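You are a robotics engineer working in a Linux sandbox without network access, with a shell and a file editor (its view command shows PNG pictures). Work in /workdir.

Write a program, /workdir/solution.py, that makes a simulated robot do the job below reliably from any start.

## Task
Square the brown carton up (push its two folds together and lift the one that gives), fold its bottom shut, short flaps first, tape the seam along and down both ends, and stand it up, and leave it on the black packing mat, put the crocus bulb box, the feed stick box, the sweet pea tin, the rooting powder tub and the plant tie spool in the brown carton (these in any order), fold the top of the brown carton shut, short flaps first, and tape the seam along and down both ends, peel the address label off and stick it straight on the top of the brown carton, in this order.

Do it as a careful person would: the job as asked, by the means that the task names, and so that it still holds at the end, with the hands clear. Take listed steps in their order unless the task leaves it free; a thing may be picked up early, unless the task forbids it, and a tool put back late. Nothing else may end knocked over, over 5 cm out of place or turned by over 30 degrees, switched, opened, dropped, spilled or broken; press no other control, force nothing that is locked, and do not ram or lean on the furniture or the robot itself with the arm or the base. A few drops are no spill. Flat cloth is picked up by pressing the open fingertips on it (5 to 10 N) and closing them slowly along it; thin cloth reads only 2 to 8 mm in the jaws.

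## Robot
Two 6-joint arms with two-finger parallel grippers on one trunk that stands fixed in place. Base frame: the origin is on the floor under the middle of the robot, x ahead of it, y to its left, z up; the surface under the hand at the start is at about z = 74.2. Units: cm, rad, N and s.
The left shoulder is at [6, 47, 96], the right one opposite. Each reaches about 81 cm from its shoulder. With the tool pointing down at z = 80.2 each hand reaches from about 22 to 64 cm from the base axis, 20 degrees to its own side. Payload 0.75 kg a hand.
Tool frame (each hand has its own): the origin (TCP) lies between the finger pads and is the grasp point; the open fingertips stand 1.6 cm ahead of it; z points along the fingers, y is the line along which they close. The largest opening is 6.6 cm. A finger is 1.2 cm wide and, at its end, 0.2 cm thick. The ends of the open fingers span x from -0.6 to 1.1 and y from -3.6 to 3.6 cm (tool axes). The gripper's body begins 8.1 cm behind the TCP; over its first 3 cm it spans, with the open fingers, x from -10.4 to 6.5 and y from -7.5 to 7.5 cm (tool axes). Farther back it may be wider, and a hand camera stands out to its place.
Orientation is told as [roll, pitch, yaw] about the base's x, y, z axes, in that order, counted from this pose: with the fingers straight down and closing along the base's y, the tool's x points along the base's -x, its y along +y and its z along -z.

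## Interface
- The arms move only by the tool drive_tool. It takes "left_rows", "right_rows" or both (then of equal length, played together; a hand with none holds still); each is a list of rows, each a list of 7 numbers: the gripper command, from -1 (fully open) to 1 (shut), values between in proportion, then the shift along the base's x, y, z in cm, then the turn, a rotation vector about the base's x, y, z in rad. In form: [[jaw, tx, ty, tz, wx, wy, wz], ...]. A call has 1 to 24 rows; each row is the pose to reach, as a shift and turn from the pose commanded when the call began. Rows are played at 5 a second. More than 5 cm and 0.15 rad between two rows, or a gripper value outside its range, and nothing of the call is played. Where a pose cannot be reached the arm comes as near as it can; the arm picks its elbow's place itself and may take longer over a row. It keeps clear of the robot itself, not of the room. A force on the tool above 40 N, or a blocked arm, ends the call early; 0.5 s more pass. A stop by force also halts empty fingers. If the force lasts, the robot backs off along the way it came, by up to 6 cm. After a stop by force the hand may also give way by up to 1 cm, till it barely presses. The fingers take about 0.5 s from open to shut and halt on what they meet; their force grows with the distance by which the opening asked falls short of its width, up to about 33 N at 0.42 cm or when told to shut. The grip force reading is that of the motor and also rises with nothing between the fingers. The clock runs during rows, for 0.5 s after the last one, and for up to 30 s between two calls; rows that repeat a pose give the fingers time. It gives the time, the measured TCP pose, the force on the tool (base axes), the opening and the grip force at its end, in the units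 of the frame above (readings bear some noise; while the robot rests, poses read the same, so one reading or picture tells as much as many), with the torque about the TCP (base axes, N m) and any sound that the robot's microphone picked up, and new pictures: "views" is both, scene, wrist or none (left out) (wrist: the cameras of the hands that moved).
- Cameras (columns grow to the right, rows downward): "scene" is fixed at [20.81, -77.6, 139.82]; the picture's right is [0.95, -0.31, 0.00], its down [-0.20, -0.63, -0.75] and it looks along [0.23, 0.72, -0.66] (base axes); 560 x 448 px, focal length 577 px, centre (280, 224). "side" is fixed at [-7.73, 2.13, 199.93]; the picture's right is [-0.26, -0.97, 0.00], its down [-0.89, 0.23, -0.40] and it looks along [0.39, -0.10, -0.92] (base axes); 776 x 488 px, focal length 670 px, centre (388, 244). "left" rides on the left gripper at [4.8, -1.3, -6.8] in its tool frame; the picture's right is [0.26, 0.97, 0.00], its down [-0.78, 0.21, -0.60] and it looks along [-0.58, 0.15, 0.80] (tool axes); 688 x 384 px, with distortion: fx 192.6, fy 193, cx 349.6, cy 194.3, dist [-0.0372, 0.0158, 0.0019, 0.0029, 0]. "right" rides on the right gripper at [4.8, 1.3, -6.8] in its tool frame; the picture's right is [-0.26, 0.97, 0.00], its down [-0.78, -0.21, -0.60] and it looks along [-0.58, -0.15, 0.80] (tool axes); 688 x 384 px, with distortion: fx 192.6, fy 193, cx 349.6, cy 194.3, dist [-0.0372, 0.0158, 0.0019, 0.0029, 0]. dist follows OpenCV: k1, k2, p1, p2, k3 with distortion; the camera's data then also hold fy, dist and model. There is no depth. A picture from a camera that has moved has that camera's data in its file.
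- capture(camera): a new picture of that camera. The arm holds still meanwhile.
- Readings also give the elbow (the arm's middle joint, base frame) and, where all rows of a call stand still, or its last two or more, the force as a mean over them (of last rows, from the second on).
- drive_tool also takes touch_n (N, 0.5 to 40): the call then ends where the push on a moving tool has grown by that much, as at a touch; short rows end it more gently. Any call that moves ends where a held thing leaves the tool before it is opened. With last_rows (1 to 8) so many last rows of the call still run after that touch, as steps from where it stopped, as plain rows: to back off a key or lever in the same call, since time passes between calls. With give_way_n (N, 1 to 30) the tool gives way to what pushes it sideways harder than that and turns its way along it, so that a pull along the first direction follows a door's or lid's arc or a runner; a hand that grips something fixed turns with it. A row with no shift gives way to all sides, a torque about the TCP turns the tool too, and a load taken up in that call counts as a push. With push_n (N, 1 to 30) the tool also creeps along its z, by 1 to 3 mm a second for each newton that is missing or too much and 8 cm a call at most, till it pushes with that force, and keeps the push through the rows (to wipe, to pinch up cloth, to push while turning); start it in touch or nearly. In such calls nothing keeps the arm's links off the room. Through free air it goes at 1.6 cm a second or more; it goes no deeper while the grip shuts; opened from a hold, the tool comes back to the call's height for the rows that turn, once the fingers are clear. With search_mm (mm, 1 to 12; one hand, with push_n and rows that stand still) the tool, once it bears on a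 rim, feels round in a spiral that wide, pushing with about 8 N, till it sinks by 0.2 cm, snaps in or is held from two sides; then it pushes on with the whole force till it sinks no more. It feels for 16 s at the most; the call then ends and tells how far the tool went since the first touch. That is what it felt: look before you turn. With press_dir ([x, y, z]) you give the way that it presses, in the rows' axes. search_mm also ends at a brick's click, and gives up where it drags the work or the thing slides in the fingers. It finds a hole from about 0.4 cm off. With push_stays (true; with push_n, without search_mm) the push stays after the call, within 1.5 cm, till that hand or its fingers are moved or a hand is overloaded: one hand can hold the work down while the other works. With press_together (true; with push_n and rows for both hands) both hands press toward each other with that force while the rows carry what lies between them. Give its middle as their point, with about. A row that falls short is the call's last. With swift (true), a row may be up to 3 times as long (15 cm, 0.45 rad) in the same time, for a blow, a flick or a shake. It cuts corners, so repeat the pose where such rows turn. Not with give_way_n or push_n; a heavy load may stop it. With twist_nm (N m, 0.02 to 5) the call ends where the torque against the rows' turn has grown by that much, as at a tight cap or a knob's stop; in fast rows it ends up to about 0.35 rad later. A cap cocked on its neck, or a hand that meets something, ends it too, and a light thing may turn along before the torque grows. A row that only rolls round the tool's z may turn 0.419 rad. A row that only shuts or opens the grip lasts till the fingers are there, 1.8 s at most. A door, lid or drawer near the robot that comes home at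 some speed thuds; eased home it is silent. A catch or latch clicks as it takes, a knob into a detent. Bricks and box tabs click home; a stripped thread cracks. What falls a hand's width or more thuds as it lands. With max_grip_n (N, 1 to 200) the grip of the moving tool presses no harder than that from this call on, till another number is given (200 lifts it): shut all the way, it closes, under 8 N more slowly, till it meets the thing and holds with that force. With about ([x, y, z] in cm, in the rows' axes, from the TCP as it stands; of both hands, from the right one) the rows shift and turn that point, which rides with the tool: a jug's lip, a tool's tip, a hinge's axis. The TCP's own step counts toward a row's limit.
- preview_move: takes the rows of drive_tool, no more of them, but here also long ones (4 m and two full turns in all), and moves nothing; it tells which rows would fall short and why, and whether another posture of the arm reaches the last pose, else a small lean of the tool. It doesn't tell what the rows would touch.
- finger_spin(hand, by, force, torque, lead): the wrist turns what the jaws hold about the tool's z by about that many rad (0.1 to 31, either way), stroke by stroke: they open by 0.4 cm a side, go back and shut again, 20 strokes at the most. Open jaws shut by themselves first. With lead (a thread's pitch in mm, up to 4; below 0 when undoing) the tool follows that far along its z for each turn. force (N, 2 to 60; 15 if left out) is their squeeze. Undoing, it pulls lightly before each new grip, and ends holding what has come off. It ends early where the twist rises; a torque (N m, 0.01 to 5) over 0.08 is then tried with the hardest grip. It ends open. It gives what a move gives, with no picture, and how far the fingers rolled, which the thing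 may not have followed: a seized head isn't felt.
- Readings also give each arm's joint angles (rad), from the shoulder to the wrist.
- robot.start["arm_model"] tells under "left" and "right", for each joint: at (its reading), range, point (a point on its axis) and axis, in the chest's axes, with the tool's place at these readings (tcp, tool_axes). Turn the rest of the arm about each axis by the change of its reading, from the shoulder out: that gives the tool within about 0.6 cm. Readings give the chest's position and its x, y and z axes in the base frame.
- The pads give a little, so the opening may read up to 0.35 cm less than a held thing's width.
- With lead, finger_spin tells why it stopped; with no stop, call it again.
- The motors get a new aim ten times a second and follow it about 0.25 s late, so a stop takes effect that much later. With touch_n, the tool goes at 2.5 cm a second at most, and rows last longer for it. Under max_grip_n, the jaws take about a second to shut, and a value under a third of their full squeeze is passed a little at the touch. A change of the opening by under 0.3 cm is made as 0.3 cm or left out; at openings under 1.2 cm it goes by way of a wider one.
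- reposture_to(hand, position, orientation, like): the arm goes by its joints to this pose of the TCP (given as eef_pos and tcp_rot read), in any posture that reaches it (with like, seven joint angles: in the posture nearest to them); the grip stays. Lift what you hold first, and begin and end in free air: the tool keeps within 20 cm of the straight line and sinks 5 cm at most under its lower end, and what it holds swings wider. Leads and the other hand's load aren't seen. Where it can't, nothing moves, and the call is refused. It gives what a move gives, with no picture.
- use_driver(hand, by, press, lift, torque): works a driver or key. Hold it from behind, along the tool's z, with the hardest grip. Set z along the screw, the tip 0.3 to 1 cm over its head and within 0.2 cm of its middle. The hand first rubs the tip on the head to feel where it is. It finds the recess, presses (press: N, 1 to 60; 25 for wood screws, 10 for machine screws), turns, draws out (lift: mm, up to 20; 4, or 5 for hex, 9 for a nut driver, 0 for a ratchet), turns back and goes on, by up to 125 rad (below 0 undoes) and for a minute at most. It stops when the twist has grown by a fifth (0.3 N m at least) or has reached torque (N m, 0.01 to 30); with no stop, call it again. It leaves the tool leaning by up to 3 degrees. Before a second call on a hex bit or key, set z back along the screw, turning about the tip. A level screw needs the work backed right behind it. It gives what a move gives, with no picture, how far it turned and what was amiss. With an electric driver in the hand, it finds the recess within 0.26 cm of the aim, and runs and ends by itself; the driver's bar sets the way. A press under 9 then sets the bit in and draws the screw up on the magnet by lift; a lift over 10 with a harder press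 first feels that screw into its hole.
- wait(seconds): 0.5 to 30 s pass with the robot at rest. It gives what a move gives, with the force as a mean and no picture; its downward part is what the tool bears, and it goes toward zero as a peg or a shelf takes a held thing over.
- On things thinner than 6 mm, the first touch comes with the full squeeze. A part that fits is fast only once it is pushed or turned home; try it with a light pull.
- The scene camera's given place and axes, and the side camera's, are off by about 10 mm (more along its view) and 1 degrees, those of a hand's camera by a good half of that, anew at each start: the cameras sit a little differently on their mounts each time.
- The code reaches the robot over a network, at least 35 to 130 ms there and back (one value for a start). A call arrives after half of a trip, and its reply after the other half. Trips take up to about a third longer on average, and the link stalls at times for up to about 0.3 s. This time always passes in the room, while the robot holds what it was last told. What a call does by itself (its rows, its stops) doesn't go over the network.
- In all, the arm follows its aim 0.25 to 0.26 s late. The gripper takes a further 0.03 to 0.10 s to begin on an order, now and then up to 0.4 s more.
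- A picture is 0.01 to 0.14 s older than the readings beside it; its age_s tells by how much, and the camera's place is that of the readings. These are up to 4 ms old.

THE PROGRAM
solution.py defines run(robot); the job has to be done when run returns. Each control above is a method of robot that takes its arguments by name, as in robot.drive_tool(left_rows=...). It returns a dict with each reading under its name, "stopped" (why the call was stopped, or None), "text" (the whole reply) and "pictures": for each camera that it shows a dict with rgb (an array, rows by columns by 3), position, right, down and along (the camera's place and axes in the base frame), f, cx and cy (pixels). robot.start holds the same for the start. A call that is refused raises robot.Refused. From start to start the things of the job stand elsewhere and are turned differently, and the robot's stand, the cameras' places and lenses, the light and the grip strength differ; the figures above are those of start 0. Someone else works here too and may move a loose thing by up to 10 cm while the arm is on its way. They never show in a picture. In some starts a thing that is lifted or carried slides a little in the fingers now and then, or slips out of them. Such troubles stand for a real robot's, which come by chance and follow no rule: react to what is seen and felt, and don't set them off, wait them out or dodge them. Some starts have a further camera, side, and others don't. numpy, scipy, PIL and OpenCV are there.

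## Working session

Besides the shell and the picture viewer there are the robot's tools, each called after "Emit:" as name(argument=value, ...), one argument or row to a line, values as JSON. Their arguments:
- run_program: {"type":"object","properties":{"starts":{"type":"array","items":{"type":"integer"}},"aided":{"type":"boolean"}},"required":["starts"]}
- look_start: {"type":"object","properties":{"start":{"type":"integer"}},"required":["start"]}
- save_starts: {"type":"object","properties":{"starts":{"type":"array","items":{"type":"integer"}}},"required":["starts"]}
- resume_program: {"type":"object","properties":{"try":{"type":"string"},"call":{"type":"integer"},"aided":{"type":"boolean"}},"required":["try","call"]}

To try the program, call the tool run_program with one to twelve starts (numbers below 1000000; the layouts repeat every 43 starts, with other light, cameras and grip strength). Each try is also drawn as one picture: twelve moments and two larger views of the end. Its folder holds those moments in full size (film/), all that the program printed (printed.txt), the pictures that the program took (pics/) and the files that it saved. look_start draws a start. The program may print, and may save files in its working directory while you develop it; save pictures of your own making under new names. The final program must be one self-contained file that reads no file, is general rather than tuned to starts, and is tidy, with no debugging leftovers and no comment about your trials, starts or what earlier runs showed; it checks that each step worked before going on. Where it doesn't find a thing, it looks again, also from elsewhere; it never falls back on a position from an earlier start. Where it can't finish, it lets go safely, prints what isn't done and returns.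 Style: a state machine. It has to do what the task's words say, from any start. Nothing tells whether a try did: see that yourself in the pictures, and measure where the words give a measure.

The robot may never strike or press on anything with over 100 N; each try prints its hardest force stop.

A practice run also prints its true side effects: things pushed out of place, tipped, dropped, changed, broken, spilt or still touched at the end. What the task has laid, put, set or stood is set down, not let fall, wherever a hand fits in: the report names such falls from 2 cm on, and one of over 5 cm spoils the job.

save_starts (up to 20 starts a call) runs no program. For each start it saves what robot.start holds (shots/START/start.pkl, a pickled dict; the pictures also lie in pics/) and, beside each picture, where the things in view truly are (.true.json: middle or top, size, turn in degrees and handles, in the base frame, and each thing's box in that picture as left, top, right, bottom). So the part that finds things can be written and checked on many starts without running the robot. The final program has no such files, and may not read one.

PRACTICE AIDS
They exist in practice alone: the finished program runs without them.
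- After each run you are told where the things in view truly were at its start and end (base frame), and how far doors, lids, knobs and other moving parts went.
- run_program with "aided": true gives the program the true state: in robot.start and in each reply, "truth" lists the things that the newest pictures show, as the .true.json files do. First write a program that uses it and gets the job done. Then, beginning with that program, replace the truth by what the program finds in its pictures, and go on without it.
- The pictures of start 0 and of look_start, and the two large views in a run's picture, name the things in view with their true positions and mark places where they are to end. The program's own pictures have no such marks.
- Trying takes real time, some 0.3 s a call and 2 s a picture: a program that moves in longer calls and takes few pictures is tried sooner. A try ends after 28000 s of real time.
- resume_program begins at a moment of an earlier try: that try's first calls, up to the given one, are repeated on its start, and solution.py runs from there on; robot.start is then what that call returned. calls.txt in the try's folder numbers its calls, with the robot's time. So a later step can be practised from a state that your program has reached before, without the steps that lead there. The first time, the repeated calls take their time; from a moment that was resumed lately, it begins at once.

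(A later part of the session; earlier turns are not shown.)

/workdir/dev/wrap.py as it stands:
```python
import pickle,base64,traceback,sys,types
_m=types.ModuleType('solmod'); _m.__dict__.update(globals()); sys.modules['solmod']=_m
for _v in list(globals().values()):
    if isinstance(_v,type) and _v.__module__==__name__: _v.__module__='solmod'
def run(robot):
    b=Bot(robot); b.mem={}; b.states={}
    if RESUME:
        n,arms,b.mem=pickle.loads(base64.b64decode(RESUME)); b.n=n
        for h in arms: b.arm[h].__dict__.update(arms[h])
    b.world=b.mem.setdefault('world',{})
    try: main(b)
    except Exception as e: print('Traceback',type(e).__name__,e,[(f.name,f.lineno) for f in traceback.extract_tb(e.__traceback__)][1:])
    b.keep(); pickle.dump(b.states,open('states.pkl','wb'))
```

```bash
cd /workdir && cat src/10_geometry.py src/20_arms.py
```

```text
"""Set up a flat carton, tape its bottom, pack it, tape its top and label it, with two arms.

Units are cm, N and s. Angles are in degrees, except those of the joints and rotation vectors.
The file goes from geometry over arm control and vision to the state machine of the job.
"""
from collections import namedtuple
from itertools import product

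import cv2
import numpy as np
from scipy.spatial.transform import Rotation

# ---------------------------------------------------------------------------- geometry

X, Y, Z = np.eye(3)
ZERO = np.zeros(3)
DOWN = np.diag([-1.0, 1.0, -1.0])       # the tool's axes with the fingers straight down


class Failed(Exception):
    """A step did not work."""


class Unreachable(Failed):
    """An arm has no way to a pose."""


def check(condition, trouble):
    if not condition:
        raise Failed(trouble)


def vec(*values):
    return np.array(values, float)


def norm(v):
    return float(np.linalg.norm(v))


def unit(v):
    return np.asarray(v, float) / norm(v)


def cos(angle):
    return np.cos(np.radians(angle))


def sin(angle):
    return np.sin(np.radians(angle))


def wrap(angle, period=360.0):
    return (angle + period / 2) % period - period / 2


def azimuth(angle):
    """The level direction at that angle from the x axis."""
    return vec(cos(angle), sin(angle), 0)


def heading(v):
    return float(np.degrees(np.arctan2(v[1], v[0])))


def at_height(point, z):
    return vec(point[0], point[1], z)


def rotation(rotvec):
    return cv2.Rodrigues(np.asarray(rotvec, float))[0]


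def rotvec_of(matrix):
    return Rotation.from_matrix(matrix).as_rotvec()


def about(axis, angle):
    return rotation(unit(axis) * np.radians(angle))


def frame(z, x):
    """Axes whose z is given and whose x is as near to the given one as it can be."""
    z = unit(z)
    x = unit(x - z * (x @ z))
    return np.column_stack([x, np.cross(z, x), z])


def leaning(side, angle, camera):
    """Tool axes with the fingers down, the hand leaning to `side` and its camera toward `camera`."""
    return frame(-Z * cos(angle) - side * sin(angle), camera)


def between(a, b, share):
    """The pose that lies by that share on the way from pose a to pose b."""
    return a[0] + (b[0] - a[0]) * share, rotation(rotvec_of(b[1] @ a[1].T) * share) @ a[1]


# ---------------------------------------------------------------------------- kinematics

SIGN = {'left': -1.0, 'right': 1.0}
UPPER_ARM, FOREARM, HAND = vec(5.955, 0, 30), 30.0, 19.98
JOINT_RANGE = np.array([[-3.054, 3.054], [-1.815, 1.222], [0.035, 3.107],
                        [-3.054, 3.054], [-1.833, 2.199], [-3.054, 3.054]])
TIP = vec(0, 0, 1.6)                    # between the fingertips, in tool axes
FULL_WIDTH = 6.6


class Linkage:
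    """The geometry of one arm: its shoulder's place and axes, and by how much its joints read too low."""

    def __init__(self, side):
        self.sign = SIGN[side]
        self.shoulder, self.axes, self.offset = vec(6, -47 * self.sign, 96), np.eye(3), np.zeros(6)

    def chain(self, q):
        """The TCP, the tool's axes, and each joint's axis and place, at the joint readings q."""
        s, q = self.sign, q + self.offset
        base = self.axes @ rotation(Z * s * q[0])
        upper = base @ rotation(Y * q[1])
        fore = upper @ rotation(Y * q[2])
        twisted = fore @ rotation(Z * s * q[3])
        tool = twisted @ rotation(Y * q[4]) @ rotation(Z * s * q[5])
        elbow = self.shoulder + upper @ UPPER_ARM
        wrist = elbow + fore[:, 2] * FOREARM
        axes = np.array([s * base[:, 2], base[:, 1], base[:, 1], s * fore[:, 2], twisted[:, 1], s * tool[:, 2]])
        places = np.array([self.shoulder, self.shoulder, elbow, wrist, wrist, wrist])
        return wrist + tool[:, 2] * HAND, tool, axes, places

    def forward(self, q):
        return self.chain(q)[:2]

    def jacobian(self, q, point=ZERO):
        """How a point of the tool shifts and how the tool turns with each joint."""
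        p, tool, axes, places = self.chain(q)
        return np.vstack([np.cross(axes, p + tool @ point - places).T, axes.T])

    def inverse(self, p, tool, near=None, bend=1):
        """Joint readings for a pose: those nearest to `near`, else those with the wrist bent as told."""
        s, upper, knee = self.sign, norm(UPPER_ARM), np.arctan2(UPPER_ARM[0], UPPER_ARM[2])
        wrist = (p - tool[:, 2] * HAND - self.shoulder) @ self.axes
        opening = (wrist @ wrist - upper ** 2 - FOREARM ** 2) / (2 * upper * FOREARM)
        if abs(opening) > 1:
            return None
        elbow = np.arccos(opening)
        swing = np.arctan2(wrist[1], wrist[0])
        lift = (np.arctan2(np.hypot(wrist[0], wrist[1]), wrist[2])
                - np.arctan2(FOREARM * np.sin(elbow), upper + FOREARM * np.cos(elbow)))
        m = (self.axes @ rotation(Z * swing) @ rotation(Y * (lift + elbow))).T @ tool
        first = vec(s * swing, lift - knee, elbow + knee, s * np.arctan2(m[1, 2], m[0, 2]),
                    np.arccos(np.clip(m[2, 2], -1, 1)), s * np.arctan2(m[2, 1], -m[2, 0]))
        second = first * [1, 1, 1, 1, -1, 1] + [0, 0, 0, np.pi, 0, np.pi]
        both = [wrap(q - self.offset, 2 * np.pi) for q in (first, second)]
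        if near is None:
            return both[0 if bend > 0 else 1]
        return min((near + wrap(q - near, 2 * np.pi) for q in both), key=lambda q: np.abs(q - near).sum())

    def posture(self, p, tool, bend):
        """Joint readings for a pose that keep away from limits and from a stretched elbow or wrist."""
        q = self.inverse(p, tool, bend=bend)
        return q if margin(q) > 0.05 and q[2] > 0.55 and q[4] * bend > 0.2 else None


def margin(q):
    """How far the joints are from the ends of their ranges."""
    return -1.0 if q is None else min((q - JOINT_RANGE[:, 0]).min(), (JOINT_RANGE[:, 1] - q).min())


# ---------------------------------------------------------------------------- arm control

STIFFNESS = vec(86, 265, 227, 70, 75, 15)                   # of the joints, N m / rad
FRICTION = {'left': vec(.0051, .0098, .0083, .0025, .0022, .006),       # by which they trail, rad
            'right': vec(.0062, .0062, .0098, .0025, .0022, .003)}
SAG = {'left': vec(.007, .002, .009, .001), 'right': vec(.0005, -.0005, .006, .0027)}
SOFTNESS = vec(1, 1, 1, 3.3, 3, 3)
ROW_SHIFT, ROW_TURN, ROWS = 4.9, 0.147, 24

Goal = namedtuple('Goal', 'place tool opening point', defaults=(FULL_WIDTH, TIP))


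class Arm:
    """One arm: where it truly is, where it should be, and the command that brings it there.

    The arm is built a little differently from what the robot is told, sags, and trails by friction.
    All poses here are true ones; only `aim`, the pose last commanded, is in the robot's own terms.
    """

    def __init__(self, side, reply):
        self.side = side
        self.told, self.true = Linkage(side), Linkage(side)
        self.bias = np.zeros(6)         # what is left of the trailing, learned in free air
        self.drift = np.zeros(6)        # the way each joint last went, -1 to 1
        self.point = TIP                # of the tool: places and forces are told for it
        self.empty_hand()
        self.read(reply)
        self.opening = self.width
        self.restart()

    def empty_hand(self):
        self.load, self.carried = (0.0, ZERO), np.zeros((0, 4))

    def read(self, reply):
        def reading(name):
            return np.array(reply[self.side + '_' + name], float)
        tool = Rotation.from_euler('xyz', reading('tcp_rot')).as_matrix() @ DOWN
        coarse = np.delete(reading('joint angles'), 2)
        fine = self.told.inverse(reading('eef_pos'), tool, coarse)
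        self.q = fine if fine is not None and norm(fine - coarse) < 0.05 else coarse
        self.p, self.tool = self.true.forward(self.q)
        self.width, self.grip = float(reading('gripper_width')), float(reading('gripper_force'))
        self.push = norm(reading('contact_force'))

    def restart(self, aim=None):
        """Go on from where the arm stands, under a command that may be only roughly known."""
        self.aim, self.unsure = aim or self.told.forward(self.q), aim is None
        self.goal, self.goal_q, self.force = (self.p, self.tool), self.q.copy(), ZERO
        self.drift = np.zeros(6)

    def correct(self, change):
        """Take in a change of the joints' offsets and of the shoulder's place and axes."""
        true = self.true
        true.offset, true.shoulder = true.offset + change[:6], true.shoulder + change[6:9]
        true.axes = rotation(change[9:]) @ true.axes
        (self.p, self.tool), self.goal = true.forward(self.q), true.forward(self.goal_q)

    def learn(self):
        """Put down to the model whatever the arm, resting in free air, is off its goal."""
        error = self.q - self.goal_q
        if self.unsure:
            self.aim = self.told.forward(self.told.inverse(*self.aim, self.q) + error)
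        else:
            self.bias = self.bias + error
        self.goal_q, self.unsure = self.q.copy(), False

    @property
    def bend(self):
        return np.sign(self.goal_q[4])

    @property
    def at(self):
        return self.p + self.tool @ self.point

    @property
    def wanted(self):
        return self.goal[0] + self.goal[1] @ self.point

    def posture(self, p, tool, bend=None):
        q = self.true.posture(p, tool, bend or self.bend)
        if q is None:
            raise Unreachable('the %s arm cannot reach %s' % (self.side, p.round()))
        return q

    def sag(self, q):
        p, tool, axes, places = self.true.chain(q)
        masses = np.array([places[2], places[3], places[3] + 10 * tool[:, 2],
                           places[3] + 10 * tool[:, 0], p + tool @ self.load[1]])
        levers = (np.cross(masses[:, None] - places, -Z) * axes).sum(2) / 30
        levers[0, 2:] = levers[1, 3:] = 0
        return SOFTNESS * (np.r_[SAG[self.side], self.load[0]] @ levers)

    def line(self, *stops, step=3.0, opening=None):
        """Rows (opening, TCP, axes, force) that lead the tool's point straight through the stops.

        A stop is (place, axes, force); what is None or left out stays as it was.
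        """
        opening = self.opening if opening is None else opening
        old, point, rows = (self.wanted, self.goal[1], self.force), self.point, []
        for stop in stops:
            new = [was if now is None else now for was, now in zip(old, (*stop, None, None))]
            turn = norm(rotvec_of(new[1] @ old[1].T))
            count = int(max((norm(new[0] - old[0]) + turn * norm(point)) / step, turn / 0.1,
                            norm(new[2] - old[2]) / 4) - 1e-6) + 1
            for share in np.arange(1, count + 1) / count:
                place, tool = between(old, new, share)
                rows.append((opening, place - tool @ point, tool, old[2] + (new[2] - old[2]) * share))
            old = new
        return rows

    def commands(self, rows):
        """For each row the pose to command, and the arm's state after it."""
        q, drift, bias, result = self.goal_q, self.drift, self.bias, []
        for opening, p, tool, force in rows:
            last, q = q, self.true.inverse(p, tool, q)
            if margin(q) < 0:
                raise Unreachable('the %s arm cannot reach %s' % (self.side, p.round()))
            drift = np.clip(drift + (q - last) / 0.0015, -1, 1)
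            bias = bias * np.exp(-norm(q - last) / 1.2)
            press = self.true.jacobian(q, self.point)[:3].T @ force / 100 / STIFFNESS
            aim = self.told.forward(q - bias - self.sag(q) + FRICTION[self.side] * drift + press)
            result.append(dict(aim=aim, opening=opening, goal=(p, tool), goal_q=q, drift=drift, bias=bias,
                               force=force))
        return result


class Robot:
    """The two arms, moved in true coordinates."""

    def __init__(self, link):
        self.link = link
        self.left, self.right = self.arms = [Arm(side, link.start) for side in SIGN]
        self.room = {}                  # obstacles by name
        self.sounds = ''

    def other(self, arm):
        return self.left if arm is self.right else self.right

    def call(self, control, **arguments):
        try:
            reply = getattr(self.link, control)(**arguments)
        except self.link.Refused as refusal:
            reply = self.link.wait(seconds=0.5)
            for arm in self.arms:
                arm.read(reply)
                arm.restart()
            raise Failed('a call was refused (%s)' % refusal)
        if 'left_eef_pos' in reply:
            for arm in self.arms:
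                arm.read(reply)
        self.sounds += str(reply.get('heard') or '')
        return reply

    def play(self, paths, free=()):
        """Play rows on one or both arms. `free` names those that end in free air."""
        length = max(map(len, paths.values()))
        plans = [arm.commands(rows + rows[-1:] * (length - len(rows))) for arm, rows in paths.items()]
        steps, last = [], [arm.aim for arm in paths]
        for states in zip(*plans):
            count = 1 + int(max(max(norm(state['aim'][0] - was[0]) / ROW_SHIFT,
                                    norm(rotvec_of(state['aim'][1] @ was[1].T)) / ROW_TURN)
                                for state, was in zip(states, last)))
            steps += [[dict(state, aim=between(was, state['aim'], k / count)) for state, was in zip(states, last)]
                      for k in range(1, count + 1)]
            last = [state['aim'] for state in states]
        for first in range(0, len(steps), ROWS):
            batch = dict(zip(paths, zip(*steps[first:first + ROWS])))
            reply = self.call('drive_tool', **{arm.side + '_rows': [
                [self.jaw(state['opening']), *(state['aim'][0] - arm.aim[0]).tolist(),
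                 *rotvec_of(state['aim'][1] @ arm.aim[1].T).tolist()] for state in states]
                for arm, states in batch.items()})
            for arm, states in batch.items():
                vars(arm).update(states[-1])
            if reply['stopped'] or any('out of reach' in key for key in reply):
                for arm in paths:
                    arm.restart()
                raise Failed('an arm was stopped (%s)' % (reply['stopped'] or 'out of reach'))
        for arm in free:
            arm.learn()

    @staticmethod
    def jaw(opening):
        return float(np.clip(1 - 2 * opening / FULL_WIDTH, -1, 1))

    def move(self, arm, *stops, touching=False, **options):
        """Lead one hand through the stops; see Arm.line."""
        self.play({arm: arm.line(*stops, **options)}, free=() if touching else [arm])

    def move_both(self, stops, touching=False, **options):
        """Lead both hands through their stops, which the function `stops` gives for an arm."""
        self.play({arm: arm.line(*stops(arm), **options) for arm in self.arms}, free=() if touching else self.arms)

    def shift(self, arm, way, **options):
        self.move(arm, (arm.wanted + way, None, ZERO), **options)

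    def settle(self, *arms, within=0.12, times=2):
        """Correct what the arms, in free air, are still off their goals."""
        for _ in range(times):
            off = [arm for arm in arms if norm(arm.at - arm.wanted) > within]
            if off:
                self.play({arm: [(arm.opening, *arm.goal, arm.force)] for arm in off}, free=off)

    def feel(self, arms, way, reach):
        """Lead the hands on in small steps till each, having begun to move, is held back."""
        going = set()
        for _ in range(int(reach / 0.2)):
            before = {arm: arm.at for arm in arms}
            self.play({arm: arm.line((arm.wanted + 0.2 * way,)) for arm in arms})
            progress = {arm: (arm.at - before[arm]) @ way for arm in arms}
            arms = [arm for arm in arms
                    if progress[arm] > 0.07 or (arm.wanted - arm.at) @ way < (0.2 if arm in going else 0.6)]
            going.update(arm for arm in arms if progress[arm] > 0.12)
            if not arms:
                return
        raise Failed('a hand feels nothing where it should')

    def set_opening(self, arm, opening, rows=1):
        arm.opening = opening
        if self.call('drive_tool', **{arm.side + '_rows': [[self.jaw(opening), 0, 0, 0, 0, 0, 0]] * rows})['stopped']:
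            arm.restart()

    def wait(self, seconds):
        self.call('wait', seconds=seconds)

    def reposture(self, arm, p, tool, bend):
        """Swing the arm by its joints to a pose, with the wrist bent the given way."""
        q = arm.posture(p, tool, bend)
        aim = arm.told.forward(q - arm.sag(q))
        self.call('reposture_to', hand=arm.side, position=aim[0].tolist(), like=np.insert(q, 2, 0).tolist(),
                  orientation=Rotation.from_matrix(aim[1] @ DOWN).as_euler('xyz').tolist())
        arm.restart(aim)
        arm.bias = arm.q - q

    def planner(self, arm, opening, other_q=None, skip=()):
        other = self.other(arm)
        other_q = other.goal_q if other_q is None else other_q
        return Planner(arm.true, np.vstack([hand_balls(opening), arm.carried]),
                       [solid for name, solid in self.room.items() if name not in skip],
                       arm_balls(other.true, other_q, np.vstack([hand_balls(other.width), other.carried])))

    def clearance(self, arm, goal, skip=()):
        """How far the arm would be from all obstacles at a goal; far below zero if that is out of reach."""
        q = arm.true.posture(goal.place - goal.tool @ goal.point, goal.tool, arm.bend)
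        return -99.0 if q is None else self.planner(arm, goal.opening, skip=skip).clearance([q])[0, :-1].min()

    def travel(self, goals, skip=(), speed=1.0, gap=2.0):
        """Bring hands to {arm: Goal} round all obstacles, together where that is safe."""
        paths, balls, ends = {}, [], {}
        for arm, (place, tool, opening, point) in goals.items():
            ends[arm], arm.point = arm.posture(place - tool @ point, tool), point
            planner = self.planner(arm, max(arm.width, opening), ends.get(self.other(arm)), skip)
            way = timed(arm.true, planner.route(arm.goal_q, ends[arm], gap), speed)
            paths[arm] = [(opening, *arm.true.forward(q), ZERO) for q in way]
            balls.append([arm_balls(arm.true, q, planner.hand) for q in way])
        together = False
        if len(balls) == 2:
            gaps = [ball_gap(*(b[min(k, len(b) - 1)] for b in balls)) for k in range(max(map(len, balls)))]
            together = min(gaps) > min(4, gaps[0] - 0.2, gaps[-1] - 0.2)
        for part in [paths] if together else [{arm: rows} for arm, rows in paths.items()]:
            self.play(part, free=part)
```

```bash
cd /workdir && cat src/30_routes.py src/60_things.py && cat dev2/wrap.py
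```

```text
# ---------------------------------------------------------------------------- routes

BODY_BALLS = np.array([[x, y, -9.8, 1.8] for x in (-2, 2) for y in (-5.9, -3, 0, 3, 5.9)]
                      + [[-5.3, 0, -11.5, 2.6], [-8, 1, -11, 2.6], [-8, -1, -11, 2.6], [4.6, 0, -8.6, 2.1],
                         [0, 0, -13, 3.2], [0, 0, -16.5, 3.2], [0, 0, -20, 3.6]])
CUBE = np.array([[x, y, z] for x in (-.5, .5) for y in (-.5, .5) for z in (-.5, .5)])
FINGER_BALLS = np.array([[0, .2, 1, .7], [-.1, .55, -.8, 1.1], [-.3, 1, -3.2, 1.7], [-.5, 1.4, -6.2, 2.2]])


class Solid:
    """A box or cylinder to keep clear of."""

    def __init__(self, centre, size, axes=np.eye(3), round=False):
        self.centre, self.half, self.axes, self.round = vec(*centre), vec(*size) / 2, axes, round

    def corners(self, spare=0.0):
        return self.centre + (2 * CUBE * (self.half + spare)) @ self.axes.T

    def distance(self, points):
        p = np.abs((points - self.centre) @ self.axes)
        d = p - self.half
        if self.round:
            d = np.stack([np.hypot(p[..., 0], p[..., 1]) - self.half[0], d[..., 2]], -1)
        return np.linalg.norm(np.maximum(d, 0), axis=-1) + np.minimum(d.max(-1), 0)


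class Solids(list):
    def distance(self, points):
        return np.min([solid.distance(points) for solid in self], 0)


def hand_balls(opening):
    """Balls (x, y, z, radius) that cover the hand, in tool axes."""
    finger = FINGER_BALLS + [0, opening / 2, 0, 0]
    return np.vstack([finger, finger * [1, -1, 1, 1], BODY_BALLS])


def arm_balls(linkage, q, hand):
    """Balls that cover the hand and the arm at joint angles q."""
    p, tool, _, (shoulder, _, elbow, wrist, _, _) = linkage.chain(q)
    shares = np.linspace(0, 1, 7)[1:, None]
    links = np.vstack([wrist + (elbow - wrist) * shares, elbow + (shoulder - elbow) * shares[:4]])
    return np.vstack([np.c_[p + hand[:, :3] @ tool.T, hand[:, 3]], np.c_[links, np.full(len(links), 3.6)]])


def ball_gap(a, b):
    """The least distance between the balls a, or each set of them, and the balls b."""
    return (np.linalg.norm(a[..., None, :3] - b[:, :3], axis=-1) - a[..., 3:] - b[:, 3]).min((-2, -1))


class Planner:
    """Finds a way for one arm between solids and past the other arm."""

    def __init__(self, linkage, hand, solids, other_arm):
        self.linkage, self.hand, self.solids, self.other_arm = linkage, hand, solids, other_arm
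        self.need = 0.0

    def clearance(self, way):
        """For each posture, its distance from each solid and, last, from the other arm."""
        balls = np.array([arm_balls(self.linkage, q, self.hand) for q in way])
        gaps = [(solid.distance(balls[..., :3]) - balls[..., 3]).min(1) for solid in self.solids]
        return np.array(gaps + [ball_gap(balls, self.other_arm) - 1.0]).T

    def is_clear(self, way):
        return way is not None and (self.clearance(way) > self.need).all()

    def straight(self, start, end):
        a, b, way = self.linkage.forward(start), self.linkage.forward(end), [start]
        count = int(max(norm(b[0] - a[0]) / 2, norm(rotvec_of(b[1] @ a[1].T)) / 0.08)) + 1
        for share in np.arange(1, count + 1) / count:
            q = self.linkage.inverse(*between(a, b, share), way[-1])
            if margin(q) < 0.04 or q[4] * np.sign(start[4]) < 0.2 or np.abs(q - way[-1]).max() > 0.25:
                return None
            way.append(q)
        return np.array(way) if np.abs(way[-1] - end).max() < 0.01 else None

    def leg(self, start, end):
        """A clear way that is straight for the hand or else for the joints, or None."""
        way = self.straight(start, end)
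        if self.is_clear(way):
            return way
        way = np.linspace(start, end, int(np.abs((end - start) * [1, 1, 1, .5, .6, .4]).max() / 0.05) + 2)
        return way if self.is_clear(way) else None

    def route(self, start, end, gap):
        """Postures from start to end; where no single leg does, two trees are grown toward each other."""
        self.need = np.minimum(gap, self.clearance([start, end]).min(0) - 0.15)
        way = self.leg(start, end)
        if way is not None:
            return way
        rng, trees, found = np.random.default_rng(0), [[start[None]], [end[None]]], []
        for attempt in range(800):
            tree, other = trees[attempt % 2], trees[1 - attempt % 2]
            stem = tree[rng.integers(len(tree))]
            share = rng.uniform(0, 0.6) * (rng.random() < 0.7)
            p, tool = self.linkage.forward(stem[-1] + share * (other[0][0] - stem[-1]))
            q = self.linkage.posture(p + (rng.normal(size=3) + 0.8 * Z) * rng.uniform(2, 9),
                                     rotation(rng.normal(size=3) * 0.15) @ tool, np.sign(start[4]))
            twig = self.leg(stem[-1], q) if q is not None and self.is_clear([q]) else None
            if twig is None:
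                continue
            tree.append(np.vstack([stem, twig[1:]]))
            for far in (other[0], min(other, key=lambda branch: norm(branch[-1] - q))):
                bridge = self.leg(q, far[-1])
                if bridge is not None:
                    way = np.vstack([tree[-1], bridge[1:], far[-2::-1]])
                    found.append(way[::-1] if attempt % 2 else way)
                    break
            if len(found) >= 4:
                break
        if not found:
            raise Unreachable('an arm finds no way')
        way = min(found, key=len)
        for _ in range(12):
            i, j = sorted(rng.integers(len(way), size=2))
            cut = self.leg(way[i], way[j]) if j > i + 3 else None
            if cut is not None and len(cut) <= j - i:
                way = np.vstack([way[:i], cut, way[j + 1:]])
        return way


def timed(linkage, way, speed):
    """Space the postures of a way one row apart, with a gentle start and end."""
    poses = [linkage.forward(q) for q in way]
    times = np.r_[0, np.cumsum([max(norm(b[0] - a[0]) / 4.0, norm(rotvec_of(b[1] @ a[1].T)) / 0.125,
                                    np.abs(change).max() / 0.16) / speed
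                                for a, b, change in zip(poses, poses[1:], np.diff(way, axis=0))])]
    pace = np.r_[0.5, np.ones(int(times[-1])), 0.6, 0.25]
    return [vec(*(np.interp(t, times, way[:, joint]) for joint in range(6)))
            for t in np.cumsum(pace) / pace.sum() * times[-1]]


# ---------------------------------------------------------------------------- the things

CARD = dict(card=1, tape=1, yellow=0)


class Thing:
    """A thing made of parts (palette, faces in its own axes), and the pose (x, y, yaw) it was last seen at."""

    slack = (8,)                        # degrees of doubt in its angles for each cm in its place

    def __init__(self, name, size, parts, period=180.0, middle=(0, 0), least=0.4):
        self.name, self.size, self.period, self.middle, self.least = name, vec(*size), period, vec(*middle, 0), least
        self.palettes, self.faces = zip(*parts)
        self.pose, self.base, self.least_area = None, TABLE_Z, 0.4 * size[0] * size[1]
        if not period:
            self.slack = (0,)

    @property
    def axes(self):
        return about(Z, self.pose[2])

    @property
    def place(self):
        return vec(*self.pose[:3], self.base)

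    @property
    def flat(self):
        return self.size[2] < 2

    @property
    def centre(self):
        return vec(*self.pose[:2], self.base + self.size[2] / 2) + self.axes @ self.middle

    def shapes(self, poses):
        return [posed(faces + self.base * Z, poses) for faces in self.faces]

    def solid(self):
        return Solid(self.centre, self.size, self.axes, round=not self.period)

    def refine(self, views, guess, spread, **options):
        """The pose near the guess that fits best, and how well: above 1 if it is the thing.

        On the carton only the last part counts, which has the thing's own colour.
        """
        pose, contrasts, areas = fit(views, self.palettes, self.shapes, guess, spread * vec(1, 1, *self.slack), **options)
        marks = contrasts / self.least
        return pose, min(marks[-1] if self.base > MAT_Z else marks.min(), areas.max() / self.least_area)

    def track(self, views, guess=None, spread=1.0, **options):
        """Look for the thing near a guess, by default where it was; True if it is seen there."""
        pose, quality = self.refine(views, self.pose if guess is None else guess, spread, **options)
        if quality > 1:
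            self.take(pose)
        return quality > 1

    def take(self, pose):
        self.pose = pose

    def find(self, views, box, taken=()):
        """Look for the thing anywhere in the box (x0, x1, y0, y1), except on the taken solids."""
        if self.faces[0] is None:
            guesses = [self.pose + np.pad(way, (0, len(self.pose) - 2)) for way in product((-7, 0, 7), repeat=2)]
            best = max((self.refine(views, guess, 2, rounds=8) for guess in guesses), key=lambda result: result[1])
            return self.track(views, best[0])
        heights = [self.base + faces[..., 2].max() for faces in self.faces]
        best = (None, 0.0)
        for place in likely_places(views, self.palettes, heights, min(self.size[:2]), box, taken, 3):
            for yaw in np.arange(0, self.period or 1, 60):
                trial = self.refine(views, (*(place - about(Z, yaw)[:2] @ self.middle), yaw), 2, rounds=8)
                best = max(best, trial, key=lambda result: result[1])
            if best[1] > 1.3:
                break
        return best[1] > 0.5 and self.track(views, (*best[0][:2], wrap(best[0][2], self.period or 1)), 0.6)


def printed_box(name, colour, size):
    faces = block((-size[0] / 2, size[0] / 2), (-size[1] / 2, size[1] / 2), (0, size[2]))
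    return Thing(name, size, [({colour: 1, 'pale': 1, 'dark': 0}, faces), ({colour: 1}, faces)], least=0.18)


def goods():
    """What goes into the carton, in the order of packing."""
    return [printed_box('feed stick box', 'yellow', (10, 4.5, 2.4)),
            printed_box('crocus bulb box', 'purple', (9, 5.5, 4)),
            printed_box('sweet pea tin', 'blue', (7.5, 5, 2.2)),
            Thing('rooting powder tub', (4.4, 4.4, 4), [(dict(red=1), drum(2.2, (3.2, 4)))], period=0),
            Thing('plant tie spool', (4.5, 4.5, 4), [(dict(card=1), drum(2.25, (3.7, 4))),
                                                     (dict(twine=1), drum(2.0, (0.3, 3.7)))], period=0, least=(0.25, 0.08))]


class TapeGun(Thing):
    """The gun as it lies on its side. Its origin is the roller and its handle points along -x."""

    HUB = vec(-10.3, 6.35, 0)

    def __init__(self):
        red = np.concatenate([block((-29.2, -16.3), (2.55, 4.55), (1.5, 4.45)), drum(3.6, (5.3, 5.5), 12) + self.HUB])
        super().__init__('tape gun', (31, 5.6, 5.6), [(dict(red=1), red)], period=360, middle=(-14, 2), least=0.5)
        self.least_area = 35

    def solid(self):
        hub = vec(*self.pose[:2], self.centre[2]) + self.axes @ self.HUB
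        return Solids([super().solid(), Solid(hub, (11.2, 11.2, 5.6), round=True)])


def packing_mat():
    mat = Thing('mat', (30, 44, 0.2), [(dict(dark=1, card=0.3), block((-15, 15), (-22, 22), (0, 0.2))[5:])], least=0.2)
    mat.slack = (0.5,)
    return mat


def address_label():
    faces = block((-5.7, 5.7), (-3.8, 3.8), (0, 7.5))[5:]
    return Thing('label', (11.4, 7.6, 7.5), [(dict(pale=1, dark=-0.6), faces)])


def flat_carton():
    """Its x runs from the bottom flaps to the top flaps; its two folds lie at the ends of y."""
    faces = np.concatenate([block((-12.55, 12.55), (-18.2, 18.2), (0.2, 1.1)), block((-5, 5), (-18.6, 18.6), (0.2, 1.1))])
    return Thing('carton', (25, 37, 1.3), [(CARD, faces)], least=0.5)


class Tube(Thing):
    """The carton on its front wall. Its pose is that wall's, and the angle at which the end walls rise."""

    slack = (3, 6)

    def __init__(self):
        super().__init__('carton', (25, 30, 16), [(CARD, None)], least=0.55)

    def shapes(self, poses):
        rise = 15.35 * (np.outer(sin(poses[:, 3]), Z) - np.outer(cos(poses[:, 3]), Y))
        ring = np.stack([0 * rise + 11.2 * Y, 0 * rise - 11.2 * Y, rise - 11.2 * Y, rise + 11.2 * Y], 1) + (MAT_Z + 0.2) * Z
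        ahead = np.roll(ring, 1, 1)
        return [posed(np.stack([ring - 12.55 * X, ring + 12.55 * X, ahead + 12.55 * X, ahead - 12.55 * X], 2), poses)]

    @property
    def back_wall(self):
        return vec(*self.pose[:2], MAT_Z + 0.2) + self.axes @ (15.35 * vec(0, -cos(self.pose[3]), sin(self.pose[3])))

    def solid(self):
        return Solid(at_height((self.back_wall[:2] + self.pose[:2]) / 2, 82), (25, 23 + 15 * abs(cos(self.pose[3])), 16), self.axes)


HALF_LENGTH, HALF_WIDTH, FLAP = 11.35, 7.85, 7.5
UPRIGHT_RIM, UPTURNED_RIM = 84.6, 91.8


class Carton(Thing):
    """The carton as it stands. Its pose also has its skew and how far its four upper flaps lean in.

    Its own axes are e along the seam, n across it, and z; the flaps are those at +e, -e, +n and -n.
    """

    def __init__(self, rim, pose):
        super().__init__('carton', (2 * HALF_LENGTH, 2 * HALF_WIDTH, rim - TABLE_Z), [(CARD, None)], least=0.5)
        self.rim, self.pose, self.flaps_seen = rim, vec(*pose), None

    def take(self, pose):
        """Outlines tell the flaps' angles only roughly, so these are kept apart."""
        self.pose[:4], self.flaps_seen = pose[:4], pose[4:]

    @property
    def e(self):
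        return azimuth(self.pose[2])

    @property
    def n(self):
        return azimuth(self.pose[2] + 90)

    @property
    def flaps(self):
        return self.pose[4:]

    @property
    def slack(self):
        return (3, 3, *np.where(self.flaps == 90, 0, 10))

    def at(self, s=0.0, n=0.0, up=0.0):
        """A point told from the middle of the rim."""
        return vec(*self.pose[:2], self.rim + up) + s * self.e + n * self.n

    def shapes(self, poses):
        body = block((-HALF_LENGTH, HALF_LENGTH), (-HALF_WIDTH, HALF_WIDTH), (MAT_Z + 0.1, self.rim))
        faces = list(np.repeat(body[:4 if self.rim == UPTURNED_RIM else 5, None], len(poses), 1))
        for angle, out, far, half, up in zip(poses[:, 4:].T, (X, -X, Y, -Y), (11.25, 11.25, 7.75, 7.75),
                                             (7.15, 7.15, 10.65, 10.65), (0, 0, 0.35, 0.35)):
            ends = out * far + (self.rim + up) * Z + np.outer([1, -1, -1, 1], np.cross(Z, out)) * half
            faces.append(ends + (np.outer(cos(angle), Z) - np.outer(sin(angle), out))[:, None] * vec(0, 0, FLAP, FLAP)[:, None])
        faces = np.stack(faces, 1)
        faces[..., 0] += faces[..., 1] * sin(poses[:, 3, None, None])
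        return [posed(faces, poses)]

    def solid(self):
        flaps = [Solid(face.mean(0), (norm(face[1] - face[0]), 1.5, FLAP), frame(face[2] - face[1], face[1] - face[0]))
                 for face in self.shapes(self.pose[None])[0][0, -4:]]
        return Solids([super().solid()] + flaps)


# ======== development wrapper
import pickle,base64,traceback,sys,types,zlib,time
np.set_printoptions(suppress=True,linewidth=220,precision=1)
_m=types.ModuleType('solmod'); sys.modules['solmod']=_m
TIMES=[]
class Link:
    def __init__(s,r,n=0):
        s.r=r; s.n=n; s.start=dict(r.start); s.Refused=r.Refused; s.truth=r.start.get('truth') or []; s.clock=r.start['clock']; s.last=r.start; s.known={}
        if not SIDE and 'pictures' in s.start: s.start['pictures']={k:v for k,v in s.start['pictures'].items() if k!='side'}
    def __getattr__(s,name):
        if name.startswith('__'): raise AttributeError(name)
        def f(**kw):
            t0=time.time(); c0=s.clock
            try: rep=getattr(s.r,name)(**kw)
            finally: TIMES.append((s.n+1,name,round(c0,1),round(time.time()-t0,1)))
            s.n+=1; s.clock=rep.get('clock',s.clock)
            if 'left_eef_pos' in rep: s.last=rep
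            s.truth=rep.get('truth') or s.truth
            if rep.get('stopped'): print('  #%d STOP'%s.n,str(rep['stopped'])[:110])
            for k in rep:
                if 'out of reach' in k: print('  #%d REACH'%s.n,k[:5],str(rep[k])[:150])
            if rep.get('heard') and 'rip' not in str(rep['heard']): print('  #%d heard'%s.n,str(rep['heard'])[:80])
            return rep
        return f
    def __reduce__(s): return (int,())
def T(name):
    for t in LINK.truth:
        if t['name']==name: return t
def carton_truth():
    o=[]
    for t in LINK.truth:
        n=t['name']
        if n=='brown carton': o.append('_%s y%.0f t%.0f'%(vec(*t['centre']),t['yaw'],t['tilt']))
        elif 'now' in t and (not FLAPS or 'wall' in n or FLAPS in n): o.append('%s%d'%(''.join(w[0] for w in n.split()[2:]),t['now']))
    return ' '.join(sorted(o))
def dbg(tag='',*cams):
    for c in cams: LINK.capture(camera=c)
    if QUIET: return
    print('#%d'%LINK.n,tag,*['%s%s F%s w%.1f'%(a.side[0],a.at-a.wanted,np.round(LINK.last[a.side+'_contact_force']).astype(int),a.width) for a in JOB.robot.arms if a.side[0] in ARMS],carton_truth())
def good_dbg(tag,arm,thing,*cams):
    if QUIET>1: return
    for c in cams[:0 if QUIET else 9]: LINK.capture(camera=c)
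    t=T(thing.name); c=JOB.carton; s=''
    if t:
        d=vec(*t['centre'])-arm.at; s='rel%s z%.1f yaw%.0f tilt%.0f'%(d,t['centre'][2],t['yaw'],t['tilt'])
        if hasattr(c,'rim'): k=vec(*t['centre'])-c.at(); s+=' sn%s'%vec(k@c.e,k@c.n)
    print('#%d'%LINK.n,tag,arm.side[0],arm.at-arm.wanted,'w%.2f'%arm.width,s)
def gun_dbg(carton,cam='scene'):
    if QUIET: return
    LINK.capture(camera=cam); R=JOB.right; e,n,c=carton.e,carton.n,carton.at(); d=R.at-c; g=T('red tape gun'); tr=''
    if g:
        v=vec(*g['handles'][0])-g['centre']; th=np.degrees(np.arctan2(-v@e,v[2]))-10.2; p=g['centre']+gun_tool(carton.pose[2],th)@vec(14.15,5.05,0)-c; tr=vec(p@e,p@n,p[2],th)
    print('#%d'%LINK.n,vec(d@e,d@n,d[2]),'true',tr,'F',np.round(np.array(LINK.last['right_contact_force'])@carton.axes).astype(int),'w%.2f'%R.width,true_carton(carton))
def true_carton(carton):
    t=T('brown carton')
    if not t: return ''
    e=azimuth(t['yaw']); c=vec(*t['centre'])-7.67*np.cross(Z,e)*(1 if carton.rim<90 else -1); d=c-carton.at()
    return 'carton off %s'%vec(d@carton.e,d@carton.n,wrap(t['yaw']-carton.pose[2],180))
def overlay(views,shapes,name):
    ims=[]
    for v in views:
        im=v.rgb[:,:,::-1].copy(); im[~v.open]=im[~v.open]*0.7+np.array([60,0,0]); pts=[]
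        for faces in shapes:
            for P in faces[0]:
                for a,b in zip(P,np.roll(P,1,0)):
                    L=a+(b-a)*np.linspace(0,1,8)[:,None]; L=L[v.homogeneous(L)[:,2]>1]
                    if len(L)>1:
                        uv=v.pixels(L); uv=uv[np.abs(uv).max(1)<3000]; pts.append(uv)
                        if len(uv)>1: cv2.polylines(im,[(uv*16).astype(np.int32)],False,(0,0,255),1,cv2.LINE_AA,4)
        c=np.median(np.vstack(pts),0) if pts else np.array([300,200]); x=int(np.clip(c[0]-190,0,im.shape[1]-380)); y=int(np.clip(c[1]-170,0,im.shape[0]-340))
        ims.append(im[y:y+340,x:x+380])
    cv2.imwrite(name,np.hstack(ims))
_track=Thing.track
def track(s,views,guess=None,spread=1.0,**k):
    g=vec(*(s.pose if guess is None else guess)); _r=s.refine; Q=[]
    def refine(*a,**kw): Q.append(_r(*a,**kw)); return Q[-1]
    s.refine=refine
    try: ok=_track(s,views,guess,spread,**k)
    finally: del s.refine
    if STATE!='survey':
        p,q=Q[-1]; print('#%d see %s'%(LINK.n,s.name),p,'q%.1f'%q,'moved %.1f'%norm((p-g)[:2]),(true_carton(s) if hasattr(s,'rim') else '')+carton_truth() if s.name=='carton' else T(s.name) and (T(s.name)['centre'],T(s.name).get('yaw'),T(s.name).get('tilt')))
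        overlay(views,s.shapes(p[None]),'fit%03d_%s.png'%(LINK.n,s.name.split()[0]))
        if DUMP:
            for v in views: v.colours=None
            pickle.dump((views,s,g,p,LINK.truth),open('fit%03d.pkl'%LINK.n,'wb'))
    return ok
Thing.track=track
_m.__dict__.update(globals())
for _v in list(globals().values()):
    if isinstance(_v,type) and _v.__module__==__name__: _v.__module__='solmod'
def key_of(rep): return tuple(np.round([rep['clock'],*rep['left_eef_pos'],*rep['right_eef_pos']],1))
def run(robot):
    global LINK,JOB,STATE
    stdout=sys.stdout; sys.stdout=open('log.txt','w',buffering=1)
    states={}; LINK=Link(robot); STATE='survey'; t0=time.time()
    if robot.start['clock']>0.5:
        key=min(RESUME,key=lambda k:sum(abs(a-b)*w for a,b,w in zip(k,key_of(robot.start),[0.1]+[1]*6)))
        assert abs(key[0]-robot.start['clock'])<15,'wrong call'
        LINK.n,STATE,JOB=pickle.loads(zlib.decompress(base64.b64decode(RESUME[key]))); JOB.robot.link=LINK; STATE=FIRST or STATE
    else: JOB=Job(LINK)
    try:
        while True:
            states[LINK.n]=(STATE,key_of(dict(LINK.last,clock=LINK.clock)),base64.b64encode(zlib.compress(pickle.dumps((LINK.n,STATE,JOB)))).decode())
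            if STATE=='done' or (STATE==STOP and len(states)>1): break
            print('== #%d t%.0f r%.0f'%(LINK.n,LINK.clock,time.time()-t0),STATE)
            STATE=globals()[STATE](JOB) if STATE.startswith('x_') else JOB.step(STATE) if hasattr(JOB,'step') else getattr(JOB,STATE)()
    except Exception as e: print('Traceback',type(e).__name__,e,[(f.name,f.lineno) for f in traceback.extract_tb(e.__traceback__)][1:])
    print('end #%d t%.0f real %.0f'%(LINK.n,LINK.clock,time.time()-t0)); pickle.dump(states,open('states.pkl','wb')); pickle.dump((t0,time.time(),TIMES),open('times.pkl','wb'))
    sys.stdout.close(); sys.stdout=stdout
    print(time.strftime('%H:%M:%S',time.gmtime(t0)),*[l[:150] for l in open('log.txt') if not l.startswith(('#','==','  #'))],sep=' ',end='')
```

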